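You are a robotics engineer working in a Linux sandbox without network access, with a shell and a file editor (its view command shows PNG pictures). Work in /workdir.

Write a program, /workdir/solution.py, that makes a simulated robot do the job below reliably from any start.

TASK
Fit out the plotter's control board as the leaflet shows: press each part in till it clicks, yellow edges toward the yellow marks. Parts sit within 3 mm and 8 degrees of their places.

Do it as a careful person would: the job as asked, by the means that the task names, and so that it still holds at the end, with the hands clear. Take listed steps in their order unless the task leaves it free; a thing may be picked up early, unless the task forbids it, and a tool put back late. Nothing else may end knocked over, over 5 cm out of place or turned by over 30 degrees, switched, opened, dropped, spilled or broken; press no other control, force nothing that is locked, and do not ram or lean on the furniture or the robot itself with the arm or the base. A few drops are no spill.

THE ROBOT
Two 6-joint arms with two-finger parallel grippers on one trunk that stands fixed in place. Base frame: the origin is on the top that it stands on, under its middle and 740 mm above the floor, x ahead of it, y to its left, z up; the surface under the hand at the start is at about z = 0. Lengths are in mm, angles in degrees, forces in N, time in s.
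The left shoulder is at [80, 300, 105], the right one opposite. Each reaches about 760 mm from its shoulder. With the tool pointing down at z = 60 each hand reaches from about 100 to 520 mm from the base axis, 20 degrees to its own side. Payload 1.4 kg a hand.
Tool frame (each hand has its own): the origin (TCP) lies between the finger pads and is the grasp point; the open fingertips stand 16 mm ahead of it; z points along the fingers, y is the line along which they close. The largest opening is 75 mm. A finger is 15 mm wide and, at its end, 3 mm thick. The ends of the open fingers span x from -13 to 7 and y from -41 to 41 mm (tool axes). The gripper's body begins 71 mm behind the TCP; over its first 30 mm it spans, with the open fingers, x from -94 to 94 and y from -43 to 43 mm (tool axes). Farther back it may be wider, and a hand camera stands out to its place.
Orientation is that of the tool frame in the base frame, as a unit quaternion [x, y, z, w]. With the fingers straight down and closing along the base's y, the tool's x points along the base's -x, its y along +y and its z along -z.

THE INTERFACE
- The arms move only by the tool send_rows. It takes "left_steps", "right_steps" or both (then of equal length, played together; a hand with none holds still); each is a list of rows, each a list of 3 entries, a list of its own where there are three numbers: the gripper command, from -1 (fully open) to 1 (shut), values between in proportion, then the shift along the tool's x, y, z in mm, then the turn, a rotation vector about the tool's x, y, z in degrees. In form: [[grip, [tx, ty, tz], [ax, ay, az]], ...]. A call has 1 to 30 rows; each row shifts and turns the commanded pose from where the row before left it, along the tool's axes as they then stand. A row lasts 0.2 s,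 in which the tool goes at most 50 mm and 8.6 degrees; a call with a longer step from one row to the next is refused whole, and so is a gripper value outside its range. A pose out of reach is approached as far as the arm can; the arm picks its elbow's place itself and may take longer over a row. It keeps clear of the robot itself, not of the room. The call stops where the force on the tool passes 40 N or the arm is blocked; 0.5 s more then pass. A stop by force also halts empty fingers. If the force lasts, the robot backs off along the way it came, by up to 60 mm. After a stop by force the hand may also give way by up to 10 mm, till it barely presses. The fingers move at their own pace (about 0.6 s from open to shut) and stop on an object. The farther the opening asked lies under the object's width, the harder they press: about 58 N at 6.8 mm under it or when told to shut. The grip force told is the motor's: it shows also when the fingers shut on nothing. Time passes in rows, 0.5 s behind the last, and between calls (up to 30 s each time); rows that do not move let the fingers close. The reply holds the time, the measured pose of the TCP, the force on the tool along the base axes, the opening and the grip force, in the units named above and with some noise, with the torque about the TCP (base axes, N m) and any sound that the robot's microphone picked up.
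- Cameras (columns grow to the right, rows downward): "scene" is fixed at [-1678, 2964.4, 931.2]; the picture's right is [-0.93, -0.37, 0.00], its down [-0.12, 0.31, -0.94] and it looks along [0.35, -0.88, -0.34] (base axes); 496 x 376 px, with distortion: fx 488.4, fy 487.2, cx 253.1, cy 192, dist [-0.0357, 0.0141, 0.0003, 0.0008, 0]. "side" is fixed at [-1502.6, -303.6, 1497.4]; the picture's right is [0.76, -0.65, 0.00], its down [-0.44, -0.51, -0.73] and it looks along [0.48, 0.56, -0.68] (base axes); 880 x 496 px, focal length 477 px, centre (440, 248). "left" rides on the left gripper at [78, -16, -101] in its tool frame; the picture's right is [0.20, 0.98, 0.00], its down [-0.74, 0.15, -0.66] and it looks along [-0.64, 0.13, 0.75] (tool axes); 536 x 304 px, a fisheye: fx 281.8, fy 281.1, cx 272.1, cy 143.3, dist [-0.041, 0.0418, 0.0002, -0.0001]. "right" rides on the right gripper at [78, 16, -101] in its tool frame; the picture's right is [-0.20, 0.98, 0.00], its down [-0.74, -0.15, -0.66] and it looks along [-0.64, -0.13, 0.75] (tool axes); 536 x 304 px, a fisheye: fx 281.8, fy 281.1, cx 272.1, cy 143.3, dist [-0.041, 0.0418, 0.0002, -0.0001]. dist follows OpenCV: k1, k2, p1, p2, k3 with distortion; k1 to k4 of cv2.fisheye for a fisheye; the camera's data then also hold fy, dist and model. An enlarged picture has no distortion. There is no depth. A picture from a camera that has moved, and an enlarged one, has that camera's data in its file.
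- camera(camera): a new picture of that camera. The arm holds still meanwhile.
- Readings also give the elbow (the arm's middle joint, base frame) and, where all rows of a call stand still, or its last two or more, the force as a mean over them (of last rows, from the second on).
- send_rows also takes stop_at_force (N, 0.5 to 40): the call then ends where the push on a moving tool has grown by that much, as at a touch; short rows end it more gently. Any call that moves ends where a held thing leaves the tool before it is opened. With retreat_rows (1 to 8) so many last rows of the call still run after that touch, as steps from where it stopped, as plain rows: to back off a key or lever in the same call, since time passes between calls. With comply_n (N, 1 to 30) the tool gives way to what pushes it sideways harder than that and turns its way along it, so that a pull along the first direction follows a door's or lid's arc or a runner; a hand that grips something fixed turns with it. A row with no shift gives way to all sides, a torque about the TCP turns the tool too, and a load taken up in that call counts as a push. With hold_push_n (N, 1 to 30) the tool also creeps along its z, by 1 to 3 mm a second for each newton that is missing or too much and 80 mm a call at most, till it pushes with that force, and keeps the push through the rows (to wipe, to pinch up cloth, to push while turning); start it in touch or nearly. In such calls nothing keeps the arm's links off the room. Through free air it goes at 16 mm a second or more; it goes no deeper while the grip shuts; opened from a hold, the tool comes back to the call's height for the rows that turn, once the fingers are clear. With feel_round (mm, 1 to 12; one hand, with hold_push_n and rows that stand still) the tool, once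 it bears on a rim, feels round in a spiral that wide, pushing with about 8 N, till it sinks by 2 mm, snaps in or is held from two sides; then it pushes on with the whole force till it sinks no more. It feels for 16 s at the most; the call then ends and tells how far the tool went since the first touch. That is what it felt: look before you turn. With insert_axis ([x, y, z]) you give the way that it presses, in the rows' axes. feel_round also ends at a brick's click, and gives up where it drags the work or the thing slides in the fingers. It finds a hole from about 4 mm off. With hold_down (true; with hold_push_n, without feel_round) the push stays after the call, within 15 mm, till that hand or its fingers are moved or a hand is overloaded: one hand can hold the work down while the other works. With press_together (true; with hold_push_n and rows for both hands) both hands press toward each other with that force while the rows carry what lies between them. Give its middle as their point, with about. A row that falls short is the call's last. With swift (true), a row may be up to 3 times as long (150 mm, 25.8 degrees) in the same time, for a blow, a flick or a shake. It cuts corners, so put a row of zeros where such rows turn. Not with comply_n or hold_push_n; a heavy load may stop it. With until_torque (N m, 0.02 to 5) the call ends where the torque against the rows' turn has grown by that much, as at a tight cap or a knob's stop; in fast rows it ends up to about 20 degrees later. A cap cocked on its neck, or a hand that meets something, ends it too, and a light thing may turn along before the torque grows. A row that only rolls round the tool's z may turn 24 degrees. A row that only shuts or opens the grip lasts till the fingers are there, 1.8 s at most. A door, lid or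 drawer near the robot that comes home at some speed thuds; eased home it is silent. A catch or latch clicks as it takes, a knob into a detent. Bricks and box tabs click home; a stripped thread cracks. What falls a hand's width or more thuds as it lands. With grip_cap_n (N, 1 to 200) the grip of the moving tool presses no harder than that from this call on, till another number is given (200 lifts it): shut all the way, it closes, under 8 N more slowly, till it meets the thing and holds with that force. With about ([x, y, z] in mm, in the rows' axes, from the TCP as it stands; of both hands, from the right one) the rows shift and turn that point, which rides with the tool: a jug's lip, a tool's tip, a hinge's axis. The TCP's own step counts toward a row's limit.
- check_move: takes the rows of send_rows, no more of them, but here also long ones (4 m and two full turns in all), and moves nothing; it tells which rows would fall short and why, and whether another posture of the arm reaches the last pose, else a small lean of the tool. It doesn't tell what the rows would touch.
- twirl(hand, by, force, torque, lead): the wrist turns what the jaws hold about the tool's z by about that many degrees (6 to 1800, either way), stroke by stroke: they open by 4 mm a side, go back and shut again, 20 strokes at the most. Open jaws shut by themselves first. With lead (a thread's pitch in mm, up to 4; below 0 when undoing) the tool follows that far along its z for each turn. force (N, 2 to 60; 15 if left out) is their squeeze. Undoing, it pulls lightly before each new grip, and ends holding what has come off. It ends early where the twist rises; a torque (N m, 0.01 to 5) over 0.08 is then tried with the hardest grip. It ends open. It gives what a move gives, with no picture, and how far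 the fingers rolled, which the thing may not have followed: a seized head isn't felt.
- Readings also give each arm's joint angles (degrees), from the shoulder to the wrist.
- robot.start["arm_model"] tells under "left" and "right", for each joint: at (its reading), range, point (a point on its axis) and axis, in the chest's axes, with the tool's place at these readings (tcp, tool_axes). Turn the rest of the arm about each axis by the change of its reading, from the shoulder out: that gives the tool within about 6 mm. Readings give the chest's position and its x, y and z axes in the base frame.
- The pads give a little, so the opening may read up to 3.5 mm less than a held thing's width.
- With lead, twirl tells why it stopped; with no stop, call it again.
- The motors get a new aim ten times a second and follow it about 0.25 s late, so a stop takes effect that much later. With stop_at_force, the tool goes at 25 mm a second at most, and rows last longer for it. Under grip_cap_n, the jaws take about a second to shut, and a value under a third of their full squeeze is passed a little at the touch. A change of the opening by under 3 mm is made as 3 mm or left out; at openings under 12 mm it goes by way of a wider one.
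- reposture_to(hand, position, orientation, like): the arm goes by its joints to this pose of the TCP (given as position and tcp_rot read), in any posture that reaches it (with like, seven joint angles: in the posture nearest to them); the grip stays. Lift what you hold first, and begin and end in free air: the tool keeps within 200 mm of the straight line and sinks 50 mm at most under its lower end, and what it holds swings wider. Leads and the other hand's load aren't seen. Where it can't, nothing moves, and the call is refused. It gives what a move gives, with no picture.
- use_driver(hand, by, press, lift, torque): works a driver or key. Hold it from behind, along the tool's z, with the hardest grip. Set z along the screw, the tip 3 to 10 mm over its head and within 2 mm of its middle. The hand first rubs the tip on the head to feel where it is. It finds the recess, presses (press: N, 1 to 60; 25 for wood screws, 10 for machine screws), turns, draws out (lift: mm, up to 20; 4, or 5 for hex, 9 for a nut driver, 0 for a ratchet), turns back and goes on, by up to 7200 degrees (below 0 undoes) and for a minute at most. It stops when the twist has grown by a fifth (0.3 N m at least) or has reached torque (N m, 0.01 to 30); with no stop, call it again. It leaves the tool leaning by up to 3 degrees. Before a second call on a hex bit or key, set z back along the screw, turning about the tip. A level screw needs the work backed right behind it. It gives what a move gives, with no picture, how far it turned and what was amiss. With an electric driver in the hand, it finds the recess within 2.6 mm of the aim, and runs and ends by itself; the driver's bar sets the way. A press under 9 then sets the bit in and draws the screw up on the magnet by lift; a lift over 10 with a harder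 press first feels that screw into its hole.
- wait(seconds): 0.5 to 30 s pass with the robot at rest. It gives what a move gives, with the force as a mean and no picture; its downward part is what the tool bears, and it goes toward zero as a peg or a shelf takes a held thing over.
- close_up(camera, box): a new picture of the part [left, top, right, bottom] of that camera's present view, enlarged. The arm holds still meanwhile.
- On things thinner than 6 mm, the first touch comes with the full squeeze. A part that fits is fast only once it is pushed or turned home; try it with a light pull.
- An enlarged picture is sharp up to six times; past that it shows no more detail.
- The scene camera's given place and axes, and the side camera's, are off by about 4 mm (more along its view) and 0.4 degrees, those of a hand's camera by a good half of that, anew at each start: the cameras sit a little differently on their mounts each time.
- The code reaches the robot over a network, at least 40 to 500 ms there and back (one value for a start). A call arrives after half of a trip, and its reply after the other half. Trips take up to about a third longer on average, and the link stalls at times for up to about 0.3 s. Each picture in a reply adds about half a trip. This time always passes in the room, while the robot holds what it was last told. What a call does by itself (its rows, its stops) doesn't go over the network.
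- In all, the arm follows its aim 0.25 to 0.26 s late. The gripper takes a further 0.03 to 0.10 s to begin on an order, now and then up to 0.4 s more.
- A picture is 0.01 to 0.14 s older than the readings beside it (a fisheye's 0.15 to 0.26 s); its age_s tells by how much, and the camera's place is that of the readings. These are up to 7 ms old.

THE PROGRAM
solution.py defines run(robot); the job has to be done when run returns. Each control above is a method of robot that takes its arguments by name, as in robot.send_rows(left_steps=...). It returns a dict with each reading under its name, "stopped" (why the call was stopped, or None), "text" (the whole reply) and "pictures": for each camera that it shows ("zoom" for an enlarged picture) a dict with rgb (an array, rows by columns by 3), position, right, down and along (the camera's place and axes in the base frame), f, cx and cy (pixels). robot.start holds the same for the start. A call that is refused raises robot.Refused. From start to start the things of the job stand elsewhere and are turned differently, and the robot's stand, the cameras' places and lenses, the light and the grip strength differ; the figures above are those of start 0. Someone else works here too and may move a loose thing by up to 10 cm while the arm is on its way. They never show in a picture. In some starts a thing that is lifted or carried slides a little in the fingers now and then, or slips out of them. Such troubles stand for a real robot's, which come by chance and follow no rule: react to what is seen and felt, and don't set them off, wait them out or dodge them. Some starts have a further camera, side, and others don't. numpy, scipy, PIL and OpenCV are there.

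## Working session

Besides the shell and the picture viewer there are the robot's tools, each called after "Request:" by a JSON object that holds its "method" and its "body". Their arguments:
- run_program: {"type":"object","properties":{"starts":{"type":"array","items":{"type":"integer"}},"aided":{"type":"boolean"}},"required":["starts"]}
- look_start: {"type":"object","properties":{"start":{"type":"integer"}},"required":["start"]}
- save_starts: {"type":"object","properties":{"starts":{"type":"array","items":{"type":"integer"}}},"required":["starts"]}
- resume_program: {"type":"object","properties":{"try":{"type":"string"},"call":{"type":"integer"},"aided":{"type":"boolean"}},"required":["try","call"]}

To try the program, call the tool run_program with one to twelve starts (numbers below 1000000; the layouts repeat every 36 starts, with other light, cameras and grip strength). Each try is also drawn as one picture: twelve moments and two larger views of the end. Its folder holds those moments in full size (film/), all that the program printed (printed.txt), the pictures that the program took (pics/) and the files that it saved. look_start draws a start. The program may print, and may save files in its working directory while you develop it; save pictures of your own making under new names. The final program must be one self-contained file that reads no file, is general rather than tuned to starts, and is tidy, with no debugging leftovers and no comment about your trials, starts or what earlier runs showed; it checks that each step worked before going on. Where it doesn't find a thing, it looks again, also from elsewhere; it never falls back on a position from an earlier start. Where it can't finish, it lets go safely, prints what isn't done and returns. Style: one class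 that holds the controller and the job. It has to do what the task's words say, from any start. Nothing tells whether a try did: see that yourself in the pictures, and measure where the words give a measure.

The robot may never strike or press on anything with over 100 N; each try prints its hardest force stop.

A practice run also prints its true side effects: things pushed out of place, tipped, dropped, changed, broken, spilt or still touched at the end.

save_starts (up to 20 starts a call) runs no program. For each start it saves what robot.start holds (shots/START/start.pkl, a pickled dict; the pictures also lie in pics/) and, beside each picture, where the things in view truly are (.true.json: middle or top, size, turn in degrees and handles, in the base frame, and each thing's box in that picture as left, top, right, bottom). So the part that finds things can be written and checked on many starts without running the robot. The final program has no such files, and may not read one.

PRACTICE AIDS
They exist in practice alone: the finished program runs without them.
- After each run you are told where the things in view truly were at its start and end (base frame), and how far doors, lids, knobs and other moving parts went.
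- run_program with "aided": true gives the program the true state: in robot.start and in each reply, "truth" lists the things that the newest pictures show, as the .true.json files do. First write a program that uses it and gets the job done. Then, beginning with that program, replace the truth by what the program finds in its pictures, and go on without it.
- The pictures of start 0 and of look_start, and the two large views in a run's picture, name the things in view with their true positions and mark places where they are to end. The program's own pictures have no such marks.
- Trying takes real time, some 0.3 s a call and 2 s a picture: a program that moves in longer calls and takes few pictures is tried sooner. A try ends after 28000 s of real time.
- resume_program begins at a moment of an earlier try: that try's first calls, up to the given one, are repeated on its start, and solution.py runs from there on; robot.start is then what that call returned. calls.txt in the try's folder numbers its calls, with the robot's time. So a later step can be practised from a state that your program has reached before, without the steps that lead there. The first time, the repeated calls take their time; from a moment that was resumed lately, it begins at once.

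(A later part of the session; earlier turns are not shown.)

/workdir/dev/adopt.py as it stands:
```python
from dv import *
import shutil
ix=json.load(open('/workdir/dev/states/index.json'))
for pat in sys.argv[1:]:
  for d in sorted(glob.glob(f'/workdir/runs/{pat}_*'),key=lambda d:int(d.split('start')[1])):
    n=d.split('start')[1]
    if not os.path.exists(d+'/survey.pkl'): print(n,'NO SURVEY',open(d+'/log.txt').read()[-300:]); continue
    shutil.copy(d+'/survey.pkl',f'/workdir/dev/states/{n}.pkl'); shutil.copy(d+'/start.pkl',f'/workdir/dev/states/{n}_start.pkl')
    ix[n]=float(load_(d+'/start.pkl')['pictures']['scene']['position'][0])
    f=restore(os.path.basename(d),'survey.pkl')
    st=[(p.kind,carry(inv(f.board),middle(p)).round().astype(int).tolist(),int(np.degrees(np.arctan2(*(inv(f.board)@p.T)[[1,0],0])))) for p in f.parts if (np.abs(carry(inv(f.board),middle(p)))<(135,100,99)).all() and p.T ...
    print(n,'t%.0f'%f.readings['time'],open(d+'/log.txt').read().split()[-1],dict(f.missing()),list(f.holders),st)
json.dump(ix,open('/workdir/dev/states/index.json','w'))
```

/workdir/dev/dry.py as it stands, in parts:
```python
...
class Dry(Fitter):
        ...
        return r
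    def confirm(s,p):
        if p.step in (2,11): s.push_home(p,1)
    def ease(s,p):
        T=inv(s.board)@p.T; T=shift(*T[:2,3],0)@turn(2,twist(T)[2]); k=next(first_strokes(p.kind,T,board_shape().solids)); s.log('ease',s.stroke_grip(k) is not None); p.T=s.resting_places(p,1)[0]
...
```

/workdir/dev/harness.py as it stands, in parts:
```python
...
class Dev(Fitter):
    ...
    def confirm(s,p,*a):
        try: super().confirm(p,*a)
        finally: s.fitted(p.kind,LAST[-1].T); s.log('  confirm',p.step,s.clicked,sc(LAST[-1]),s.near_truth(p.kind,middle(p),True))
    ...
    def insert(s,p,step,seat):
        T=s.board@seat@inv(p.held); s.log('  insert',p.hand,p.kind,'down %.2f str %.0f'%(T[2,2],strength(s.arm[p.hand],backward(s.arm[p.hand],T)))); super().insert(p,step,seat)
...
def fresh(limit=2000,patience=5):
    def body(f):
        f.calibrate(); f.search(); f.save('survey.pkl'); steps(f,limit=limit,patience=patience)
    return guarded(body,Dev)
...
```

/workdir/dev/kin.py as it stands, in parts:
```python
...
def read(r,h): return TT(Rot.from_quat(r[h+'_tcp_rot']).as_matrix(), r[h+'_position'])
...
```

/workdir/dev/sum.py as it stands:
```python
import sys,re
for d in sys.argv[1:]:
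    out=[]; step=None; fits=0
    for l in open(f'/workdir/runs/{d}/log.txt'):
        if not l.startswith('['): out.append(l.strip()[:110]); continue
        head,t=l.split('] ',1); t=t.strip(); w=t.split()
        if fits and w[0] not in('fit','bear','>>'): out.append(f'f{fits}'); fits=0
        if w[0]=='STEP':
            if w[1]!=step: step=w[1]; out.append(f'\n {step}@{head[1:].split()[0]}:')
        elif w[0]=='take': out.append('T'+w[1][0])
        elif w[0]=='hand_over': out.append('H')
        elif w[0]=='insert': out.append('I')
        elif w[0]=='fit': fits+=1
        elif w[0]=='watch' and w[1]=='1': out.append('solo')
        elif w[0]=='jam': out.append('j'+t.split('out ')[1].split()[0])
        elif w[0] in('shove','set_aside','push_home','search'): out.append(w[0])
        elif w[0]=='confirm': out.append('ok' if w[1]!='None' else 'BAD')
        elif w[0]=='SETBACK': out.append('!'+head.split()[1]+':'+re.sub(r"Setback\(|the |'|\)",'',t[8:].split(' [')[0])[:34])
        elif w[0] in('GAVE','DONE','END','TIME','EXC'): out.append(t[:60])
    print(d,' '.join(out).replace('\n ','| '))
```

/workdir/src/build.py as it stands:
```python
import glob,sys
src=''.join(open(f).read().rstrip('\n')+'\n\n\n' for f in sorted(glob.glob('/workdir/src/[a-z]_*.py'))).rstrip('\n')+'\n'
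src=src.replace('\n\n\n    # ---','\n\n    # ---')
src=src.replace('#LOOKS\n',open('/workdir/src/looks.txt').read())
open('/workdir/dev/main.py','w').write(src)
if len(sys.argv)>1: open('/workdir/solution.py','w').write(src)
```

```bash
cd /workdir; cat src/p_parts.py
```

```text
    # ------------------------------------------------------------ planning how to hold a part

    def access(self, hand, shape, T, ways, play, solids, force=0):
        """The cost for a hand to come down with each of some grasps on a part at T, and to press it with a force;
        infinite where it can't."""
        arm, tools, cost = self.arm[hand], T @ ways.tool, np.full(len(ways.width), np.inf)
        k = np.nonzero((tools[:, 2, 2] < -.6) & (np.abs(tools[:, 2, 1]) < .5))[0]
        joints = backward(arm, np.array([tools[k], shift(0, 0, headroom(shape, T)) @ tools[k]]))
        reach = slack(arm, joints).min(0)
        k, joints, reach = k[reach > 1.5], joints[:, reach > 1.5], reach[reach > 1.5]
        if len(k):
            space = room(hand, tools[k], ways.width[k] + play, solids)
            k, joints, reach, space = k[space > .3], joints[:, space > .3], reach[space > .3], space[space > .3]
            free = self.clearance(hand, joints, self.furniture(), -99, False).min(0)
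            cost[k] = np.where(free > 2, 10 / space + 60 / reach + 60 / np.maximum(free, 2) + 8 * (1 + tools[k, 2, 2])
                               + 60 * tools[k, 2, 1] ** 2 + 4 * np.maximum(force - strength(arm, joints[0]), 0), np.inf)
        return cost

    def placing(self, hand, part, ways, goals):
        """The cost of setting a part down at each goal with each grasp."""
        solids, seated = self.things(part), goals[:, 2, 3] > BOARD_TOP
        sights = unit((goals[:, None] @ ways.tool @ self.mount[hand])[..., :3, 3] - goals[:, None, :3, 3])
        return (np.array([self.access(hand, part.shape, goal, ways, 6, solids, force) for goal, force in zip(goals, 27 * seated)])
                + 60 * np.maximum(.6 - sights[..., 2], 0) * seated[:, None])

    def relays(self, part, goals, count=50):
        """For each hand, some grasps to take a part over with, and what it costs from there to bring it to a goal."""
        ways = grasps(part.kind)
        last = {hand: cheapest(ways, self.placing(hand, part, ways, goals).min(0), count, self.random) for hand in SIDE}
        relays = {}
        for hand in SIDE:
            between, final = cheapest(ways, 0, min(count, 150), self.random), some(last[OTHER[hand]], slice(100))
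            between.cost += HANDOVER + (passing(part.shape, hand, between, final) + final.cost).min(1, initial=np.inf)
            relays[hand] = Record(**{name: np.r_[values, vars(between)[name]] for name, values in vars(last[hand]).items()})
        return relays

    def prospects(self, hand, part, ways, goals, relays):
        """What it costs to bring a part from each grasp to a goal: at once, and by way of each of the other hand's relays."""
        onward = relays[OTHER[hand]]
        return self.placing(hand, part, ways, goals).min(0), HANDOVER + passing(part.shape, hand, ways, onward) + onward.cost

    def grounded(self, part):
        """A lying part's pose, raised or lowered onto what seems to bear it."""
        corners, heights = carry(part.T, part.shape.corners), np.arange(-9, 9, .5)
        points = corners[corners[:, 2] < corners[:, 2].min() + 2] + heights[:, None, None] * Z
        clear = np.minimum(gap(points, near(self.things(part), middle(part), 60)), points[..., 2]).min(1) > -.1
        return shift(0, 0, min(heights[1:][clear[1:] & ~clear[:-1]], key=abs, default=0)) @ part.T

    def pickup(self, part, goals, relays, count=60):
        """The cost, hand and grasp of the best way to pick a part up. The choice is the more varied, the more went wrong."""
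        ways, solids, best = grasps(part.kind), self.things(part), (np.inf, None, None)
        holder = self.holder_of(part)
        for hand in SIDE:
            cost = self.access(hand, part.shape, self.grounded(part), ways, 5, solids)
            if holder is not None:
                cost += 2 * max(norm((holder - self.arm[OTHER[hand]].base)[:2, 3]) - 610, 0)
            options = cheapest(ways, cost, 400, self.random, 4)
            direct = cheapest(options, self.placing(hand, part, options, goals).min(0), 1, self.random, .3 + 2 * self.setbacks)
            others = cheapest(ways, cost, count, self.random, 2 + self.setbacks)
            others.cost += self.prospects(hand, part, others, goals, relays)[1].min(1, initial=np.inf)
            for choice in direct, others:
                if choice.cost.min(initial=np.inf) < best[0]:
                    best = choice.cost.min(), hand, some(choice, choice.cost.argmin())
        return best

    def pokes(self, hand, points, lean, solids, paths=np.zeros((1, 1, 3))):
        """Poses in which the shut fingertips come down on some of these points and can slide along the paths from there.
        Returns the points' indices, the poses and their joint angles."""
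        bearing, tilt, roll = self.random.uniform(0, (360, lean, 360), (len(points), 3)).T
        tools = shift(points) @ turn(2, bearing) @ turn(1, 180 - tilt) @ turn(2, roll) @ shift(-1, 0, -TIP)
        tools[:, 2, 3] += points[:, 2] - carry(tools, finger_points(0))[..., 2].min(1)
        stations = shift(paths) @ tools
        joints = backward(self.arm[hand], np.r_[stations, shift(0, 0, HOVER) @ stations[[0, -1]]])
        k = np.nonzero(slack(self.arm[hand], joints).min(0) > 3)[0][:500]
        k = k[self.clearance(hand, joints[:, k], self.surroundings(hand), -99).min(0) > 2]
        for station in stations:
            k = k[room(hand, shift(0, 0, 2.5) @ station[k], np.zeros(len(k)), solids) > 1.5] if len(k) else k
        if not len(k):
            raise Setback('there is no room for the fingers')
        return k, tools[k], joints[0, k]

    # ------------------------------------------------------------ taking, passing and setting down

    def track(self, hand, part, shift_error, turn_error):
        """Takes a close look at a part that the hand is about to take."""
        view = self.masked(self.picture(hand, middle(part), part.shape.radius + 3 * shift_error + 4), part)
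        found = rated(part.shape, view, part.T, shift_error + 1, turn_error + 2)
        if not found.good and not (found.fit > .6 and found.count > 80):
            found = hypotheses(part.kind, view, middle(part))[0]
            part.sure = found.good and norm(difference(found.T, part.T)[3:]) < 25
            if not part.sure:
                raise Setback('the part is not where it was')
        if not note(part, found, view, loosened(part, shift_error, turn_error)):
            raise Setback('the part lies the other way round')

    def inspect(self, hand, part, errors=(1.5, .4, 1.5, 1.5, 5, 1.5)):
        """Looks how a part sits in the fingers, given the errors along the tool's axes. False if it is the other way round."""
        part.T = self.tool(hand) @ part.held
        view = self.masked(self.picture(hand, middle(part), part.shape.radius + 8), part)
        axes = np.kron(np.eye(2), view.tool[:3, :3])
        for doubt in (1, 3):
            known = Record(T=view.tool @ part.held, weight=axes @ np.diag((doubt * np.array(errors)) ** -2.) @ axes.T)
            found = scored(part.shape, view, hunt(part.shape, view, known))
            if found.good or found.fit > .55 and found.count > 80:
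                same = note(part, found, view, loosened(known, 3, 3))
                part.held = inv(view.tool) @ part.T
                return same
        return True

    def check_hold(self, part):
        if self.width(part.hand) < part.width - min(3.5, part.width / 2):
            part.T, part.hand, part.sure = self.tool(part.hand) @ part.held, None, False
            raise Setback('the part has left the fingers')

    def clasp(self, hand, part, way):
        """Shuts the fingers on a part, and checks by their gap that they have it. One in the other hand is tugged at first."""
        self.set_width(hand, 0)
        if part.hand:
            joints = self.joints(hand)
            for force in (5, 0):
                self.bear(hand, joints, -force * self.tool(hand)[:3, 2], 2)
        if not -2.2 < self.width(hand) - way.width < 1.2:
            self.set_width(hand, way.width + 10)
            self.glide(hand, self.tool(hand) @ shift(0, 0, -45))
            part.sure = False
            raise Setback('the fingers did not shut on the part')
        held = inv(self.tool(hand)) @ part.T
        held[1, 3] += (carry(inv(way.tool), part.shape.centre) - carry(held, part.shape.centre))[1]
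        part.hand, part.held, part.width, part.misses = hand, held, self.width(hand), 0

    def take(self, hand, part, way):
        """Picks a lying part up."""
        tool, openings = part.T @ way.tool, np.minimum(way.width + np.array([14., 10, 7, 5]), OPEN)
        space = room(hand, np.array([self.grounded(part) @ way.tool] * 4), openings, self.things(part))
        up, rise = unit(Z - tool[2, 1] * tool[:3, 1]), headroom(part.shape, part.T)
        self.park(OTHER[hand])
        self.set_width(hand, openings[np.argmax(np.minimum(space, openings / 5 - way.width / 5))])
        self.travel(hand, backward(self.arm[hand], shift(0, 0, rise) @ tool))
        self.track(hand, part, 2, 1)
        self.glide(hand, shift(14 * up) @ part.T @ way.tool)
        self.track(hand, part, .7, .4)
        if carry(part.T @ way.tool, finger_points(0))[:, 2].min() < lowest(part.shape, part.T) + 2.5:
            self.glide(hand, shift(5 * up) @ part.T @ way.tool, 5, .5)
            self.glide(hand, shift(-2 * up) @ part.T @ way.tool, 5)
        else:
            self.glide(hand, part.T @ way.tool, 5, .5)
        self.clasp(hand, part, way)
        height, part.moves = self.tool(hand)[2, 3], 0
        try:
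            self.unnest(part)
            self.lift(hand, height + rise - self.tool(hand)[2, 3])
            if self.tool(hand)[2, 3] < height + rise - 12:
                raise Setback('the part does not come up')
        except Setback:
            part.sure = False
            self.let_go(part)
            raise
        self.check_hold(part)
        self.inspect(hand, part)

    def meeting(self, giver, part, way):
        """The giver's joint angles at which the other hand can come up to the part and the giver can draw back."""
        taker, count = OTHER[giver], 15000
        poses = pose(Rotation.random(count, self.random).as_matrix(), self.random.uniform((240, -90, 130), (400, 90, 260), (count, 3)))
        strokes = shift(np.outer((0, -.5, -1), APPROACH * Z))[:, None]
        joints = {giver: backward(self.arm[giver], poses @ inv(part.held) @ strokes), taker: backward(self.arm[taker], poses @ way.tool @ strokes)}
        reach = np.min([slack(self.arm[hand], joints[hand]) for hand in SIDE], (0, 1))
        best = np.inf, None
        for k in np.nonzero(reach > 6)[0][:80]:
            free = min(self.clearance(hand, joints[hand][:, k], self.furniture(), 60).min() for hand in SIDE)
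            apart = min(gap(arm_points(self.arm[hand], joints[hand][0, k]), self.arm_solids(OTHER[hand], joints[OTHER[hand]][0, k])).min()
                        for hand in SIDE)
            cost = 200 / reach[k] + 200 / max(free, 1) + 600 / max(apart - 50, 1) + sum(self.effort(hand, joints[hand][0, k]) for hand in SIDE)
            if free > 12 and apart > 65 and cost < best[0]:
                best = cost, joints[giver][0, k]
        return best[1]

    def hand_over(self, part, way, joints):
        """Passes a part to the other hand, with the giver at these joint angles."""
        giver, taker, width = part.hand, OTHER[part.hand], part.width
        self.park(taker)
        self.set_width(taker, way.width + 10)
        self.travel(giver, joints)
        self.check_hold(part)
        self.inspect(giver, part, (1, .4, 1, 1, 3, 1))
        try:
            self.travel(taker, backward(self.arm[taker], part.T @ way.tool @ shift(0, 0, -APPROACH)))
            self.track(taker, part, 4, 1.5)
            for distance in (30, 12):
                self.glide(taker, part.T @ way.tool @ shift(0, 0, -distance))
                with suppress(Setback):
                    self.track(taker, part, .7, .4)
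            self.glide(taker, part.T @ way.tool, 5, .5)
            self.clasp(taker, part, way)
        except Setback:
            self.back_off(taker, part)
            raise
        self.set_width(giver, width + 9)
        self.back_off(giver, part)
        self.check_hold(part)
        self.inspect(taker, part)

    def back_off(self, hand, part):
        """Draws an empty hand back from a part in the other one."""
        distance = APPROACH - norm(self.tool(hand)[:3, 3] - middle(part))
        if distance > 0:
            self.glide(hand, self.tool(hand) @ shift(0, 0, -distance))
        self.park(hand)

    def let_go(self, part):
        """Opens the fingers just enough and draws them up from a part that stands by itself."""
        hand, part.T = part.hand, self.tool(part.hand) @ part.held
        self.anchor(hand)
        self.set_width(hand, part.width + 6.5)
        part.hand, part.weight = None, belief(part.T, 2, 4).weight
        self.lift(hand, headroom(part.shape, part.T))

    def resting_places(self, part, count):
        """Poses in which a part would lie by itself on the bare bench top, with room round it."""
        places = self.random.uniform((140, -330, 2), (460, 330, 2), (600, 3)) + self.board[1, 3] * Y
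        places = places[gap(places + 4 * Z, np.r_[self.things(part), self.furniture()]) > 45][:count]
        rests = resting_poses(part.kind)
        return shift(places) @ turn(2, self.random.uniform(0, 360, len(places))) @ rests[np.arange(len(places)) % len(rests)]

    def set_aside(self, part):
        """Lays the held part on the bench top: so that it lies steadily, or else as it hangs from the fingers."""
        hand, goals, way = part.hand, self.resting_places(part, 200), one_way(inv(part.held), part.width + .8)
        hanging = shift(goals[:, :3, 3]) @ turn(2, self.random.uniform(0, 360, len(goals))) @ turn(0, 180) @ part.held
        hanging[:, 2, 3] += 2 - np.minimum(lowest(part.shape, hanging), (hanging @ way.tool[0])[:, 2, 3] - TIP)
        cost = self.placing(hand, part, way, np.r_[goals, hanging])[:, 0] + np.repeat([0, 60], len(goals))
        if not np.isfinite(cost.min(initial=np.inf)):
            raise Setback('there is no place to lay the part')
        self.park(OTHER[hand])
        self.descend(hand, shift(-Z) @ np.r_[goals, hanging][np.argmin(cost + self.random.uniform(0, 3, len(cost)))] @ way.tool[0], 1)
        self.let_go(part)
        part.sure = False

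    def pass_on(self, part, onward, costs):
        """Hands the part over with the best grasp for which both arms can meet. Tells whether there was one."""
        order = np.argsort(costs + 2 * self.setbacks * self.random.gumbel(size=len(costs)))
        for k in order[:min(12, np.isfinite(costs).sum())]:
            joints = self.meeting(part.hand, part, some(onward, k))
            if joints is not None:
                self.hand_over(part, some(onward, k), joints)
                return True
        return False

    def shove(self, part):
        """Pushes a part that lies where it can't be taken toward more open ground."""
        T, solids, count = self.grounded(part), self.things(part), 3000
        corners, ways = carry(T, part.shape.corners), turn(2, self.random.uniform(0, 360, count))[:, :3, 0]
        moves, centre = ways * self.random.uniform(20, 60, (count, 1)), carry(T, part.shape.centre)
        starts = centre + ways * (((corners - centre) @ ways.T).min(0) - self.random.uniform(7, 12, count))[:, None]
        starts[:, 2] = corners[:, 2].min() + self.random.uniform(0, .4, count) * (np.ptp(corners[:, 2]) - 4)
        swept = corners + np.linspace(0, 1, 6)[1:, None, None, None] * moves[:, None] + 2 * Z
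        ends, around = centre + moves, near(np.r_[solids, self.furniture()], centre, 130)
        out = np.hypot(ends[:, 0] - 60, np.abs(ends[:, 1]) - 300)
        cost = (20 * (gap(swept, around).min((0, 2)) < 0) - gap(ends + 4 * Z, around).clip(0, 45) / 2
                + np.maximum(np.abs(out - 300) - 100, 0) / 2 + self.random.gumbel(size=count))
        options, paths = [], np.linspace(0, 1, 4)[:, None, None] * (moves + 7 * ways)
        for hand in SIDE:
            self.park(hand)
            self.set_width(hand, 0)
        for hand in SIDE:
            with suppress(Setback):
                k, tools, _ = self.pokes(hand, starts, 50, solids, paths)
                gaps = gap(carry(tools, finger_points(0)), placed(T, part.shape.solids)).min(1)
                options += [(cost[i] + 5 * tool[2, 2], hand, tool, paths[-1, i]) for i, tool in zip(k[gaps > 3], tools[gaps > 3])]
        if not options:
            raise Setback(f'the {part.kind} is out of reach')
        _, hand, tool, path = min(options, key=lambda option: option[0])
        self.travel(hand, backward(self.arm[hand], shift(0, 0, HOVER) @ tool))
        before, part.sure = middle(part), False
        with suppress(Setback):
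            self.track(hand, part, 3, 1.5)
        tool = shift(middle(part) - before) @ tool
        self.descend(hand, tool)
        part.T, part.sure = shift(path) @ part.T, False
        self.glide(hand, shift(path) @ tool, 4)
        self.glide(hand, shift(.9 * path + HOVER * Z) @ tool)
```

```bash
cd /workdir; cat src/q_fit.py src/p_stuck.py src/z_run.py; cat dev/tp.py
```

```text
    # ------------------------------------------------------------ fitting parts

    def watch(self, part, T):
        """Brings the other camera to where it sees the held part at T, across the line of sight of the hand's own.
        Returns the hands whose cameras have it in view."""
        hand, other, point = part.hand, OTHER[part.hand], carry(T, part.shape.centre)
        arm, raised = (self.arm_solids(hand, backward(self.arm[hand], shift(0, 0, rise) @ T @ inv(part.held))) for rise in (0, 30))
        own, corners = unit(point - carry(T @ inv(part.held), self.mount[hand][:3, 3])), carry(T, part.shape.corners)
        options = np.concatenate([self.vantages(other, point, distance, (18, 60), 2500) for distance in (215, 270, 340, 420)])
        options = options[self.clearance(other, options, np.r_[arm, raised]) > 32]
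        eyes, solids = (forward(self.arm[other], options) @ self.mount[other])[:, :3, 3], np.r_[arm, near(self.lying(), point, 60)]
        cost = 30 * (unit(point - eyes) @ own) ** 2 + norm(point - eyes) / 30 + self.effort(other, options)
        best = np.argsort(cost)[:120]
        cost = cost[best] + [40 * hidden(eye, corners, solids, -.5).mean() for eye in eyes[best]]
        for k in best[np.argsort(cost)[:3]]:
            with suppress(Setback):
                self.travel(other, options[k])
                return hand, other
        return hand,

    def sight_socket(self, hand, seat):
        """A close look at a socket, and the board's place as this hand finds it."""
        view = self.picture(hand, carry(self.board @ seat, 12 * Z), 62)
        masked = self.masked(view, with_board=False)
        found = refine(board_shape(), [masked], belief(self.board, 2.5, .4), reaches=(14, 10, 6, 4, 3, 2))
        if found.fit < .5:
            found = hunt(board_shape(), masked, belief(self.board, 4, .6))
        if found.fit < .45:
            raise Setback('the socket is not to be seen')
        return view, found.T

    def on_board(self, view, board, part):
        """The view with the board and the other parts as things that may hide this one."""
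        view = self.masked(view, part, False)
        view.blockers = np.r_[view.blockers, near(placed(board, board_shape().solids), middle(part), 45)]
        return view

    def sight_fit(self, part, seat, hands, doubt=1):
        """Finds with these hands' cameras how the part sits in the fingers, and where its seat is for the hand that has it."""
        (own, board), views = self.sight_socket(part.hand, seat), []
        for hand in hands[1:]:
            with suppress(Setback):
                other, seen = self.sight_socket(hand, seat)
                other.eye = board @ inv(seen) @ other.eye
                views.append(other)
        known = belief(own.tool @ part.held, doubt, 1.5 * doubt)
        part.T = known.T
        views = [self.on_board(view, board, part) for view in (own, *views)]
        found = refine(part.shape, views, known, reaches=(8, 5, 3, 2, 2))
        if doubt > 1 or found.fit < .6:
            for first, second in itertools.permutations(views * 2 if len(views) == 1 else views):
                start = hunt(part.shape, second, loosened(hunt(part.shape, first, known), 1.5, 1.5)).T
                found = max(found, refine(part.shape, views, known, start, (5, 3, 2, 2)), key=lambda each: each.fit)
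        if found.fit < .45:
            raise Setback('the part does not sit in the fingers as it should')
        part.T = found.T
        same = all(right_way_round(part, part.T, view) for view in views)
        part.held = inv(own.tool) @ part.T
        if not same:
            raise Setback('the part is the wrong way round')
        return board @ seat

    def enter(self, part, seat, hands, goal, aside):
        """Lines the held part up over its socket and lets it down on it. Returns the seat's place."""
        hand, rim = part.hand, KINDS[part.kind].shoulder
        for _ in range(4):
            self.glide(hand, shift(*aside, rim + 2.5) @ goal @ inv(part.held), 5, .3)
            goal = self.sight_fit(part, seat, hands)
            if astray(part, shift(*aside, 0) @ goal) < .7:
                break
        self.glide(hand, shift(*aside, rim - 2.5) @ goal @ inv(part.held), 5)
        self.bear(hand, self.joints(hand), -6 * Z, 2)
        return self.sight_fit(part, seat, hands)

    def press(self, hand):
        """Presses straight down, ever harder, till there is a click."""
        start = self.tool(hand)
        for force in np.unique(np.minimum((14, 22, 28, 34), strength(self.arm[hand], self.joints(hand)))):
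            joints = backward(self.arm[hand], shift((self.tool(hand) - start)[2, 3] * Z) @ start)
            if not self.bear(hand, joints, -force * Z, 4) or self.clicked:
                break
        self.anchor(hand)

    def insert(self, part, step, seat):
        """Brings the held part over its socket and presses it in."""
        hand, rim, goal = part.hand, KINDS[part.kind].shoulder, self.board @ seat
        self.park(OTHER[hand])
        self.travel(hand, backward(self.arm[hand], shift(0, 0, headroom(part.shape, goal)) @ goal @ inv(part.held)))
        self.check_hold(part)
        if not self.inspect(hand, part, (1, .4, 1, 1, 3, 1)):
            raise Setback('the part is the wrong way round')
        hands = self.watch(part, shift(0, 0, rim) @ goal)
        self.glide(hand, shift(0, 0, rim + 14) @ goal @ inv(part.held))
        goal, self.clicked = self.sight_fit(part, seat, hands, 2), False
        for count in range(6):
            goal = self.enter(part, seat, hands, goal, .25 * count * unit(self.random.normal(size=2)))
            if astray(part, goal) < 1.4 or (part.T - goal)[2, 3] < rim - 1.5:
                self.press(hand)
                goal = goal if self.clicked else self.sight_fit(part, seat, hands, 2)
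            if self.clicked or (part.T - goal)[2, 3] < rim - 2.2 and astray(part, goal) < 2.5 and count:
                self.let_go(part)
                return self.confirm(part, step, seat)
            self.bear(hand, self.joints(hand), np.zeros(3))
            self.lift(hand, rim + 2.5 - (part.T - goal)[2, 3])
        raise Setback(f'the {part.kind} does not go in')

    def confirm(self, part, step, seat):
        """Looks whether a part that has clicked sits home in its socket. Otherwise it counts as loose, to be taken anew."""
        eyes = []
        for _ in range(4 * self.clicked):
            view, board = self.sight_socket(self.face(middle(part), eyes), seat)
            found = rated(part.shape, self.on_board(view, board, part), board @ seat @ shift(Z), (.5, .5, 2), 3)
            error = inv(board @ seat) @ found.T
            if found.good and norm(error[:3, 3]) < 2.5 and error[2, 2] > np.cos(np.radians(6)):
                part.T, part.step = self.board @ seat, step
                return
            eyes.append(view.eye[:3, 3])
        raise Setback(f'the {part.kind} does not sit in its socket')

    # ------------------------------------------------------------ the job

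    def in_the_way(self, goal, part):
        """A loose part that lies too near to where another is to go."""
        corners = carry(goal, np.r_[part.shape.corners, [part.shape.centre]])
        return next((other for other in self.loose() if other is not part
                     and min(gap(corners, placed(other.T, other.shape.solids)).min(),
                             gap(carry(other.T, other.shape.corners), placed(goal, part.shape.solids)).min()) < 12), None)

    def deliver(self, part, step):
        """Makes the next move with a held part: fits it, or gets a better hold for that."""
        seats, way = seats_of(*STEPS[step]), one_way(inv(part.held), part.width + .8)
        part.moves += 1
        if part.moves > 6:
            return self.set_aside(part)
        goals = self.board @ seats
        direct = self.placing(part.hand, part, way, goals)[:, 0] + 25 * part.misses
        if direct.min() > 45:
            relays = self.relays(part, goals, 800)
            costs = self.prospects(part.hand, part, way, goals, relays)[1][0]
            if costs.min(initial=np.inf) < direct.min() and self.pass_on(part, relays[OTHER[part.hand]], costs):
                return
        if direct.min() > 100:
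            return self.set_aside(part)
        part.misses += 1
        self.insert(part, step, seats[direct.argmin()])

    def fetch(self, choice, goals):
        """Takes the handiest of some parts for a goal. Where none can be brought there, moves one to a better place."""
        for count, places in (60, goals), (250, goals), (60, self.resting_places(choice[0], 12)):
            relays = self.relays(choice[0], places, count)
            (_, hand, way), part = min(((self.pickup(part, places, relays, count), part) for part in choice), key=lambda plan: plan[0][0])
            if hand and self.setbacks % 5 < 4:
                return self.take(hand, part, way)
        self.setbacks += 1
        self.shove(part)

    def advance(self, step):
        """Makes the next move toward one of the leaflet's steps."""
        kind, goals = STEPS[step][0], self.board @ seats_of(*STEPS[step])
        held = next((part for part in self.parts if part.hand), None)
        choice = [part for part in self.loose() if part.kind == kind]
        stuck = [part for part in self.loose() if self.jammed(part)]
        if held:
            wanted = held.kind == kind and not self.in_the_way(goals[0], held)
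            return self.deliver(held, step) if wanted else self.set_aside(held)
        if stuck:
            return self.ease(min(stuck, key=lambda part: way_out(part.kind, inv(self.board) @ part.T)))
        if not choice:
            self.search()
            raise Setback(f'no {kind} is to be found')
        other = self.in_the_way(goals[0], new_part(kind, goals[0]))
        if other and other.kind != kind:
            return self.fetch([other], self.resting_places(other, 12))
        self.fetch([other] if other else choice, goals)

    def recover(self):
        """Lifts the hands clear and looks again for the parts that are in doubt."""
        for hand in SIDE:
            if hand in self.unsure:
                self.anchor(hand)
            rise = CRUISE + 10 - self.tool(hand)[2, 3]
            if rise > 12:
                with suppress(Setback):
                    self.lift(hand, rise)
        doubtful = [part for part in self.loose() if not part.sure]
        for part in doubtful:
            self.forget(part)
        if doubtful:
            self.search(middle(doubtful[0]))

    def accomplish(self, step):
        """Works toward a step till it is done, and tries anew after setbacks."""
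        self.setbacks = 0
        for _ in range(200):
            if any(part.step == step for part in self.parts):
                return
            try:
                self.recover()
                self.advance(step)
            except (Setback, self.robot.Refused, ValueError):
                self.setbacks += 1
                if self.setbacks > 20:
                    raise
        raise Setback(f'the {STEPS[step][0]} gets no nearer to its socket')

    def finish(self):
        """Leaves the hands empty and clear."""
        for _ in range(3):
            with suppress(Setback, self.robot.Refused, ValueError):
                for part in self.parts:
                    if part.hand:
                        self.set_aside(part)
        for hand in SIDE:
            for _ in range(3):
                with suppress(Setback, self.robot.Refused):
                    self.park(hand)

    def work(self):
        try:
            self.calibrate()
            self.search()
            for step in range(len(STEPS)):
                self.accomplish(step)
        except (Setback, self.robot.Refused, ValueError) as trouble:
            print('Stopped:', trouble)
        self.finish()
        for step in sorted(set(range(len(STEPS))) - {part.step for part in self.parts}):
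            print(f'Not done: step {step + 1}, the {STEPS[step][0]}.')
    # ------------------------------------------------------------ parts that are stuck

    def jammed(self, part):
        """Whether a loose part stands with its prongs through the board."""
        T = inv(self.board) @ part.T
        return T[2, 2] > .9 and T[2, 3] < -3 and way_out(part.kind, T) > -1 and part.kind != 'knob'

    def sight_jam(self, hand, part):
        """Finds a jammed part anew. Returns the board's place as this hand finds it, and the part's place on it."""
        T = inv(self.board) @ part.T
        view, board = self.sight_socket(hand, T)
        found = rated(part.shape, self.on_board(view, board, part), board @ T, 2.5, 4)
        part.sure = found.good
        if not found.good:
            raise Setback('the part is not where it was')
        sight, depth = carry(found.T, part.shape.centre) - view.eye[:3, 3], carry(inv(board) @ found.T, prongs(part.kind))[:, 2].min()
        T = inv(board) @ shift(sight * (-.8 - depth) / sight[2]) @ found.T
        part.T = self.board @ T
        return board, shift(*T[:2, 3], 0) @ turn(2, twist(T)[2])

    def stroke_grip(self, stroke):
        """The hand, its pose in the board's frame and its opening for a stroke; None where neither hand has room."""
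        near_end, far_end = (stroke.brace + 7.5, stroke.back - 7.5) if stroke.brace < stroke.back else (stroke.back - 2.5, stroke.brace + 2.5)
        tools = stroke.line @ shift(0, (near_end + far_end) / 2, TIP + .8) @ turn(2, np.array([0, 180])) @ turn(0, 180) @ shift(1.5 * X)
        width, options = max(far_end - near_end, 0), []
        for hand in SIDE:
            joints = backward(self.arm[hand], np.array([shift(0, 0, rise) @ self.board @ tools for rise in (0, HOVER)]))
            reach, space = slack(self.arm[hand], joints).min(0), room(hand, self.board @ tools, np.full(2, width), self.things())
            options += [(60 / reach[k] - 15 * min(space[k], 1) + self.effort(hand, joints[1, k]), hand, tools[k], width)
                        for k in np.nonzero((reach > 2) & (space > -2.5))[0]]
        return min(options, key=lambda option: option[0])[1:] if options else None

    def ease(self, part):
        """Slides a jammed part a little toward the board's edge. It yields only slowly, to the fingers' steady force."""
        board, T = self.sight_jam(self.face(middle(part)), part)
        plans = first_strokes(part.kind, T, np.r_[board_shape().solids, placed(inv(self.board), self.lying(part))])
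        plans = [*itertools.islice(((stroke, grip) for stroke in plans if (grip := self.stroke_grip(stroke))), 1 + 2 * self.setbacks)]
        if not plans:
            raise Setback(f'the {part.kind} is jammed in the board')
        stroke, (hand, tool, width) = plans[-1]
        way, length = np.sign(stroke.back - stroke.brace), STROKE + 4 * (way_out(part.kind, stroke.end) < 3)
        self.park(OTHER[hand])
        self.set_width(hand, width)
        self.travel(hand, backward(self.arm[hand], shift(0, 0, HOVER) @ board @ tool))
        self.glide(hand, shift(0, 0, 24) @ board @ tool)
        tool = self.sight_socket(hand, T)[1] @ tool
        self.glide(hand, shift(0, 0, 20) @ tool, 8, .5)
        self.glide(hand, tool, 4, .5)
        self.bear(hand, self.joints(hand), -(12 if way > 0 else 4) * Z, 3)
        aim = np.clip(width + way * (length + 14), 0, OPEN)
        self.set_width(hand, aim)
        self.wait(2)
        gaps = [self.width(hand)]
        while abs(gaps[-1] - gaps[0]) < length and abs(gaps[-1] - aim) > 2 and not (len(gaps) > 4 and abs(gaps[-1] - gaps[-5]) < .3):
            self.wait(30)
            gaps.append(self.width(hand))
        self.anchor(hand)
        self.set_width(hand, max(gaps[-1] - 6 * way, 0))
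        part.T, part.sure = shift(abs(gaps[-1] - gaps[0]) * (self.board @ stroke.line)[:3, 1]) @ part.T, abs(gaps[-1] - aim) > 2
        self.lift(hand, HOVER)
        if abs(gaps[-1] - gaps[0]) < 1.5:
            raise Setback(f'the {part.kind} does not yield')
        self.setbacks = 0

    def holder_of(self, part):
        """The pose of the holder that an upright part has its prongs in, if any."""
        if part.T[2, 2] > .9 and 3 < part.T[2, 3] < 15.5 and part.kind != 'knob':
            return next((T for T in self.holders.values() if (np.abs(carry(inv(T), middle(part))[:2]) < (100, 72)).all()), None)

    def unnest(self, part):
        """Where a part that was just grasped has its prongs in a holder, draws it out while the other hand holds that down."""
        hand, other, joints, holder = part.hand, OTHER[part.hand], self.joints(part.hand), self.holder_of(part)
        if holder is None:
            return
        self.set_width(other, 0)
        spots = self.random.uniform((-80, -52, 5), (80, 52, 5), (6000, 3))
        k, tools, postures = self.pokes(other, carry(holder, spots), 55, self.things())
        apart = (spots[k] - carry(inv(holder), middle(part)))[:, :2]
        lever = (((88, 60) - spots[k, :2] * np.sign(apart)) / np.abs(apart)).min(1)
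        pushes = np.minimum(strength(self.arm[other], postures), 28)
        pulls = np.minimum(pushes * lever / (1 + lever), .7 * strength(self.arm[hand], joints)).clip(8, 18)
        best, height = np.argmax(pushes * lever / (1 + lever)), self.tool(hand)[2, 3]
        self.descend(other, tools[best], 1.5)
        self.bear(other, self.joints(other), -pushes[best] * Z, 3)
        for count in range(1, 130):
            force = min(4 * count, pulls[best])
            if force > 4 * count - 4:
                self.bear(hand, joints, force * Z, 4)
            else:
                self.wait(30)
            free = self.tool(hand)[2, 3] - height > 5 + .3 * force
            if free:
                break
        self.bear(hand, self.joints(hand) if free else joints, np.zeros(3))
        self.bear(other, postures[best], np.zeros(3))
        self.lift(other, HOVER)
        self.park(other)
        if not free:
            raise Setback(f'the {part.kind} is jammed in its holder')
def run(robot):
    Fitter(robot).work()
from dv import *
up=lambda T:T[2,:3]
from harness import NAMES
def state(n):
    st=load(glob.glob(f'/workdir/runs/03[23]_start{n}/start.pkl')[0] if glob.glob(f'/workdir/runs/03[23]_start{n}/start.pkl') else sorted(glob.glob(f'/workdir/runs/02[4-9]_start{n}/start.pkl'))[-1])
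    f=Fitter(Record(start=st)); vars(f).update(load(f'/workdir/dev/states/{n}.pkl'))
    for p in f.parts: vars(p).update({**vars(new_part(p.kind,p.T)),**vars(p),'shape':part_shape(p.kind)})
    return f
if __name__=='__main__':
  print({k:len(grasps(k).cost) for k in KINDS})
  for n in map(int,sys.argv[1:]):
    f=state(n); out=[]; t=time.time(); f.parts_=list(f.parts)
    for step,(kind,x,y) in enumerate(STEPS):
        goals=f.board@seats_of(kind,x,y); ch=[p for p in f.loose() if p.kind==kind]
        if not ch: out.append(f'{kind[:4]}:none'); continue
        rel=f.relays(ch[0],goals); (c,h,w),p=min(((f.pickup(p,goals,rel),p) for p in ch),key=lambda a:a[0][0])
        out.append(f'{kind[:4]}:{c:.0f}'+(str(middle(p).round().astype(int).tolist())+'%.1f'%p.T[2,2] if c>80 else '')); p.T=goals[0]; p.step=step
    print(n,' '.join(out),'%.0fs'%(time.time()-t),flush=True)
```

```bash
cd /workdir/dev; python3 - <<'E'
s=open('dry.py').read()
s=s.replace("""    def confirm(s,p):
        if p.step in (2,11): s.push_home(p,1)
""","""    def confirm(s,p,step,seat): p.T=s.board@seat; p.step=step
""")
open('dry.py','w').write(s)
E
cd ..; python3 src/build.py
cat > solution.py <<'E'
import sys; sys.path.insert(0,'/workdir/dev')
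from harness import *
run=fresh(limit=1500)
E
cd dev; timeout 300 python3 dry.py 4 2>&1 | cut -c1-900
```

```text
4 0:l | 1:l | 2:l r l | 3:l r | 4:l r | 5:l r | 6:l r | 7:r l | 8:r l | 9:r l | 10:r l | 11:l 26s
```

Request:
{"method": "run_program", "body": {"starts": [4,6,9,16,12,13], "aided": true}}

```text
start 4: the program ran to its end; ended at 1345 s after 1112 calls; force stops 0; side effects: board motor0 is still touched; picture: runs/038_start4/film.png
truly, at the start (base frame, mm): stepper driver module middle [505.0, 343.0, 13.0], turned 175.0 degrees; stepper driver module middle [232.0, 411.0, 12.0], turned -67.0 degrees; stepper driver module middle [406.0, 450.0, 13.0], turned 31.0 degrees; purple fuse middle [275.0, 546.0, 7.0], turned -80.0 degrees; relay middle [508.0, 182.0, 8.0], turned 128.0 degrees; motor plug middle [446.0, 121.0, 7.0], turned -108.0 degrees; motor plug middle [509.0, 22.0, 7.0], turned 54.0 degrees; motor plug middle [460.0, 34.0, 7.0], turned 170.0 degrees; power plug middle [495.0, 110.0, 6.0], turned 151.0 degrees; menu knob middle [455.0, 234.0, 9.0], turned -16.0 degrees; parts holder middle [255.0, 467.0, 8.0], turned -108.0 degrees; leaflet middle [664.0, 245.0, 133.0], turned -90.0 degrees; parts holder middle [315.0, -40.0, 8.0], turned -90.0 degrees
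truly, at the end (base frame, mm): controller module middle [283.0, 296.0, 30.0], turned -90.0 degrees; display module middle [285.0, 218.0, 29.0], turned -90.0 degrees; stepper driver module middle [331.0, 220.0, 33.0], turned -90.0 degrees; stepper driver module middle [331.0, 310.0, 33.0], turned -90.0 degrees; stepper driver module middle [331.0, 265.0, 33.0], turned -90.0 degrees; purple fuse middle [331.0, 180.0, 30.0], turned -90.0 degrees; relay middle [331.0, 140.0, 36.0], turned -88.0 degrees; motor plug middle [441.0, 122.0, 69.0], turned -109.0 degrees; motor plug middle [377.0, 265.0, 31.0], turned -90.0 degrees; motor plug middle [377.0, 310.0, 31.0], turned -90.0 degrees; power plug middle [495.0, 110.0, 6.0], turned 151.0 degrees; menu knob middle [455.0, 234.0, 9.0], turned -16.0 degrees; parts holder middle [315.0, -40.0, 8.0], turned -90.0 degrees; parts holder middle [255.0, 467.0, 8.0], turned -108.0 degrees; leaflet middle [664.0, 245.0, 133.0], turned -90.0 degrees

start 6: the program ran to its end; ended at 1143 s after 1055 calls; force stops 0; side effects: none; picture: runs/038_start6/film.png
truly, at the start (base frame, mm): controller module middle [445.0, 289.0, 9.0], turned -9.0 degrees; display module middle [191.0, 188.0, 8.0], turned 149.0 degrees; stepper driver module middle [167.0, 344.0, 13.0], turned 122.0 degrees; stepper driver module middle [264.0, 403.0, 12.0], turned -97.0 degrees; stepper driver module middle [435.0, 462.0, 13.0], turned 73.0 degrees; purple fuse middle [492.0, 125.0, 2.0], turned 142.0 degrees; relay middle [470.0, -282.0, 8.0], turned 27.0 degrees; motor plug middle [375.0, -145.0, 7.0], turned 30.0 degrees; motor plug middle [571.0, -199.0, 7.0], turned 71.0 degrees; power plug middle [321.0, -166.0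, 7.0], turned 44.0 degrees; menu knob middle [443.0, -154.0, 9.0], turned 158.0 degrees; parts holder middle [315.0, 350.0, 8.0], turned -90.0 degrees; parts holder middle [237.0, -182.0, 8.0], turned -57.0 degrees; leaflet middle [638.0, 81.0, 133.0], turned -88.0 degrees
truly, at the end (base frame, mm): controller module middle [283.0, 146.0, 30.0], turned -90.0 degrees; display module middle [285.0, 68.0, 29.0], turned -90.0 degrees; stepper driver module middle [167.0, 344.0, 13.0], turned 122.0 degrees; stepper driver module middle [331.0, 115.0, 33.0], turned -90.0 degrees; stepper driver module middle [331.0, 160.0, 33.0], turned -90.0 degrees; purple fuse middle [492.0, 125.0, 2.0], turned 142.0 degrees; relay middle [470.0, -282.0, 8.0], turned 27.0 degrees; motor plug middle [375.0, -145.0, 7.0], turned 30.0 degrees; motor plug middle [571.0, -199.0, 7.0], turned 71.0 degrees; power plug middle [321.0, -166.0, 7.0], turned 44.0 degrees; menu knob middle [443.0, -154.0, 9.0], turned 158.0 degrees; parts holder middle [315.0, 350.0, 8.0], turned -90.0 degrees; leaflet middle [638.0, 81.0, 133.0], turned -88.0 degrees; parts holder middle [237.0, -182.0, 8.0], turned -57.0 degrees

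start 9: the program ran to its end; ended at 1399 s after 1072 calls; force stops 2, the hardest at 46 N; side effects: board power0 is still touched; picture: runs/038_start9/film.png
truly, at the start (base frame, mm): display module middle [504.0, -308.0, 8.0], turned 10.0 degrees; stepper driver module middle [374.0, -47.0, 12.0], turned -6.0 degrees; stepper driver module middle [458.0, -77.0, 13.0], turned -136.0 degrees; stepper driver module middle [434.0, 95.0, 13.0], turned -121.0 degrees; purple fuse middle [396.0, 6.0, 2.0], turned -1.0 degrees; relay middle [338.0, -387.0, 16.0], turned -112.0 degrees; motor plug middle [452.0, -428.0, 7.0], turned -120.0 degrees; motor plug middle [302.0, -355.0, 12.0], turned 147.0 degrees; motor plug middle [399.0, -304.0, 8.0], turned -12.0 degrees; power plug middle [481.0, -180.0, 6.0], turned -153.0 degrees; menu knob middle [174.0, -489.0, 9.0], turned 10.0 degrees; parts holder middle [300.0, -407.0, 8.0], turned -97.0 degrees; parts holder middle [315.0, 100.0, 8.0], turned -90.0 degrees; leaflet middle [644.0, -116.0, 133.0], turned -92.0 degrees
truly, at the end (base frame, mm): controller module middle [283.0, -104.0, 30.0], turned -90.0 degrees; stepper driver module middle [331.0, -180.0, 33.0], turned -90.0 degrees; stepper driver module middle [331.0, -135.0, 33.0], turned -90.0 degrees; stepper driver module middle [331.0, -90.0, 33.0], turned -90.0 degrees; purple fuse middle [331.0, -220.0, 30.0], turned -90.0 degrees; power plug middle [336.0, -14.0, 245.0], turned -114.0 degrees; parts holder middle [315.0, 100.0, 8.0], turned -90.0 degrees; leaflet middle [644.0, -116.0, 133.0], turned -92.0 degrees

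start 16: the program ran to its end; ended at 1312 s after 956 calls; force stops 0; side effects: none; picture: runs/038_start16/film.png
truly, at the start (base frame, mm): display module middle [463.0, -147.0, 8.0], turned 114.0 degrees; stepper driver module middle [440.0, 21.0, 13.0], turned 64.0 degrees; relay middle [424.0, -69.0, 8.0], turned 152.0 degrees; motor plug middle [336.0, -155.0, 8.0], turned -31.0 degrees; power plug middle [332.0, -430.0, 6.0], turned -178.0 degrees; menu knob middle [417.0, -246.0, 9.0], turned -168.0 degrees; parts holder middle [265.0, -290.0, 8.0], turned -90.0 degrees; parts holder middle [265.0, 250.0, 8.0], turned -90.0 degrees; leaflet middle [603.0, -44.0, 133.0], turned -88.0 degrees
truly, at the end (base frame, mm): controller module middle [233.0, 46.0, 30.0], turned -89.0 degrees; display module middle [375.0, -337.0, 8.0], turned -111.0 degrees; stepper driver module middle [440.0, 21.0, 13.0], turned 64.0 degrees; purple fuse middle [241.0, 118.0, 2.0], turned 119.0 degrees; relay middle [424.0, -69.0, 8.0], turned 152.0 degrees; motor plug middle [336.0, -155.0, 8.0], turned -31.0 degrees; power plug middle [332.0, -430.0, 6.0], turned -178.0 degrees; menu knob middle [417.0, -246.0, 9.0], turned -168.0 degrees; parts holder middle [265.0, -290.0, 8.0], turned -90.0 degrees; parts holder middle [265.0, 250.0, 8.0], turned -90.0 degrees; leaflet middle [604.0, -43.0, 133.0], turned -88.0 degrees

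start 12: the program ran to its end; ended at 1262 s after 966 calls; force stops 0; side effects: none; picture: runs/038_start12/film.png
truly, at the start (base frame, mm): controller module middle [225.0, 332.0, 19.0], turned -107.0 degrees; display module middle [432.0, -24.0, 8.0], turned 125.0 degrees; stepper driver module middle [379.0, 319.0, 13.0], turned -10.0 degrees; purple fuse middle [419.0, 324.0, 2.0], turned 169.0 degrees; relay middle [413.0, -199.0, 13.0], turned -4.0 degrees; motor plug middle [315.0, -5.0, 12.0], turned -36.0 degrees; parts holder middle [350.0, -163.0, 8.0], turned -87.0 degrees; parts holder middle [209.0, 410.0, 8.0], turned -107.0 degrees; leaflet middle [651.0, 119.0, 133.0], turned -94.0 degrees
truly, at the end (base frame, mm): controller module middle [283.0, 196.0, 30.0], turned -90.0 degrees; display module middle [432.0, -24.0, 8.0], turned 125.0 degrees; stepper driver module middle [136.0, 133.0, 13.0], turned -140.0 degrees; stepper driver module middle [379.0, 319.0, 13.0], turned -10.0 degrees; stepper driver module middle [155.0, 506.0, 10.0], turned 131.0 degrees; purple fuse middle [419.0, 324.0, 2.0], turned 169.0 degrees; relay middle [413.0, -199.0, 13.0], turned -4.0 degrees; motor plug middle [315.0, -5.0, 12.0], turned -36.0 degrees; motor plug middle [110.0, -114.0, 7.0], turned -135.0 degrees; power plug middle [164.0, 66.0, 6.0], turned -178.0 degrees; menu knob middle [243.0, -29.0, 9.0], turned 123.0 degrees; parts holder middle [209.0, 410.0, 8.0], turned -107.0 degrees; parts holder middle [350.0, -163.0, 8.0], turned -87.0 degrees; leaflet middle [651.0, 119.0, 133.0], turned -94.0 degrees

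start 13: the program ran to its end; ended at 1583 s after 1038 calls; force stops 0; side effects: board motor1 is still touched; picture: runs/038_start13/film.png
truly, at the start (base frame, mm): controller module middle [152.0, 469.0, 9.0], turned 110.0 degrees; stepper driver module middle [250.0, 468.0, 13.0], turned -90.0 degrees; stepper driver module middle [458.0, 242.0, 13.0], turned -106.0 degrees; relay middle [264.0, -259.0, 12.0], turned -175.0 degrees; motor plug middle [330.0, -31.0, 21.0], turned 21.0 degrees; menu knob middle [379.0, 186.0, 9.0], turned -148.0 degrees; parts holder middle [265.0, 350.0, 8.0], turned -90.0 degrees; parts holder middle [322.0, -175.0, 8.0], turned -85.0 degrees; leaflet middle [590.0, -18.0, 133.0], turned -95.0 degrees
truly, at the end (base frame, mm): controller module middle [233.0, 146.0, 30.0], turned -90.0 degrees; display module middle [235.0, 68.0, 29.0], turned -90.0 degrees; stepper driver module middle [281.0, 160.0, 33.0], turned -90.0 degrees; stepper driver module middle [281.0, 115.0, 33.0], turned -90.0 degrees; stepper driver module middle [281.0, 70.0, 33.0], turned -90.0 degrees; purple fuse middle [281.0, 30.0, 30.0], turned -90.0 degrees; relay middle [281.0, -10.0, 36.0], turned -90.0 degrees; motor plug middle [110.0, -167.0, 7.0], turned 118.0 degrees; motor plug middle [330.0, 159.0, 42.0], turned -90.0 degrees; motor plug middle [250.0, -54.0, 8.0], turned -28.0 degrees; power plug middle [219.0, -42.0, 11.0], turned -137.0 degrees; menu knob middle [379.0, 186.0, 9.0], turned -148.0 degrees; parts holder middle [265.0, 350.0, 8.0], turned -90.0 degrees; leaflet middle [590.0, -18.0, 133.0], turned -95.0 degrees; parts holder middle [322.0, -175.0, 8.0], turned -85.0 degrees
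```

```bash
cd /workdir; python3 dev/adopt.py 038; python3 dev/sum.py 038_start{4,6,9,16,12,13} | cut -c1-1500
```

```text
4 t210 1510 {} [0, 1] []
6 t197 1506 {} [0, 1] []
9 t232 1523 {} [0, 1] []
12 t224 1529 {} [0, 1] []
13 t218 1658 {} [0, 1] [('motor plug', [110, 54, 1], 111)]
16 t252 1511 {} [0, 1] []
038_start4 search | 0@210: Tl I f4 ok | 1@270: Tl I f6 ok | 2@343: Tl !c230:part is not where it was search Tl H H I f6 ok | 3@504: Tl H I f8 !c457:pose is out of reach Tl I f5 ok | 4@684: Tl H I f6 ok | 5@777: Tl H I f6 ok | 6@883: Tl H I f16 ok | 7@1054: Tr H I f9 ok | 8@1171: Tr set_aside search Tr H I f5 ok | 9@1319: Tr TIME UP END cpu 155 real 1510
038_start6 search | 0@197: Tl I f23 !c286:controller does not go in I f24 !c457:controller does not go in I f21 !c602:controller does not go in H H I f5 ok | 1@776: Tl I f6 ok | 2@855: Tl H I f6 ok | 3@957: Tl H I f6 f3 f11 ok TIME UP END cpu 141 real 1506
038_start9 search | 0@232: Tl I f12 ok | 1@351: Tr I f4 ok | 2@413: Tl H I f3 ok | 3@504: Tl H I f6 ok | 4@607: shove search Tl H I f7 ok | 5@776: Tl H I f4 ok | 6@866: Tr H H I f6 ok | 7@1004: Tr H I f4 ok | 8@1096: Tr H H I f3 ok | 9@1222: Tr H H I f6 ok | 10@1350: Tr H !c1071:arm was stopped on its way TIME UP END cpu 152 real 1523
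038_start16 search | 0@252: Tl I f9 ok | 1@371: Tr I f24 !c380:display does not go in I f23 !c550:display does not go in I f25 !c740:display does not go in H H I f19 !c925:display does not go in set_aside search TIME UP END cpu 143 real 1511
038_start12 search | 0@224: Tr !c142:there is no free way for arm search Tl H H I f29 !c431:controller does not go in I f28 !c632:controller does not go in I f26 !c822:controller does not go in H set_aside search shove search Tr H I f3 ok TIME UP END cpu 141 real 1529
038_start13 search | 0@218: j8.6 search Tl I f6 ok | 1@441: Tl I f5 ok | 2@513: Tr !c259:part is not where it was search Tr !c273:part is not where it was search Tr H I f3 ok | 3@689: Tl !c356:part is not where it was search Tl !c370:part is not where it was search Tl !c382:part is not where it was search Tl H I solo f11 ok | 4@924: Tl H !c545:fingers did not shut on part H !c568:fingers did not shut on part H I f6 ok | 5@1108: Tl H !c686:fingers did not shut on part H !c710:fingers did not shut on part H !c736:fingers did not shut on part H I f3 ok | 6@1290: Tr H I f3 ok | 7@1387: Tr H I f20 !c1038:motor plug does not go in TIME UP END cpu 160 real 1658
```

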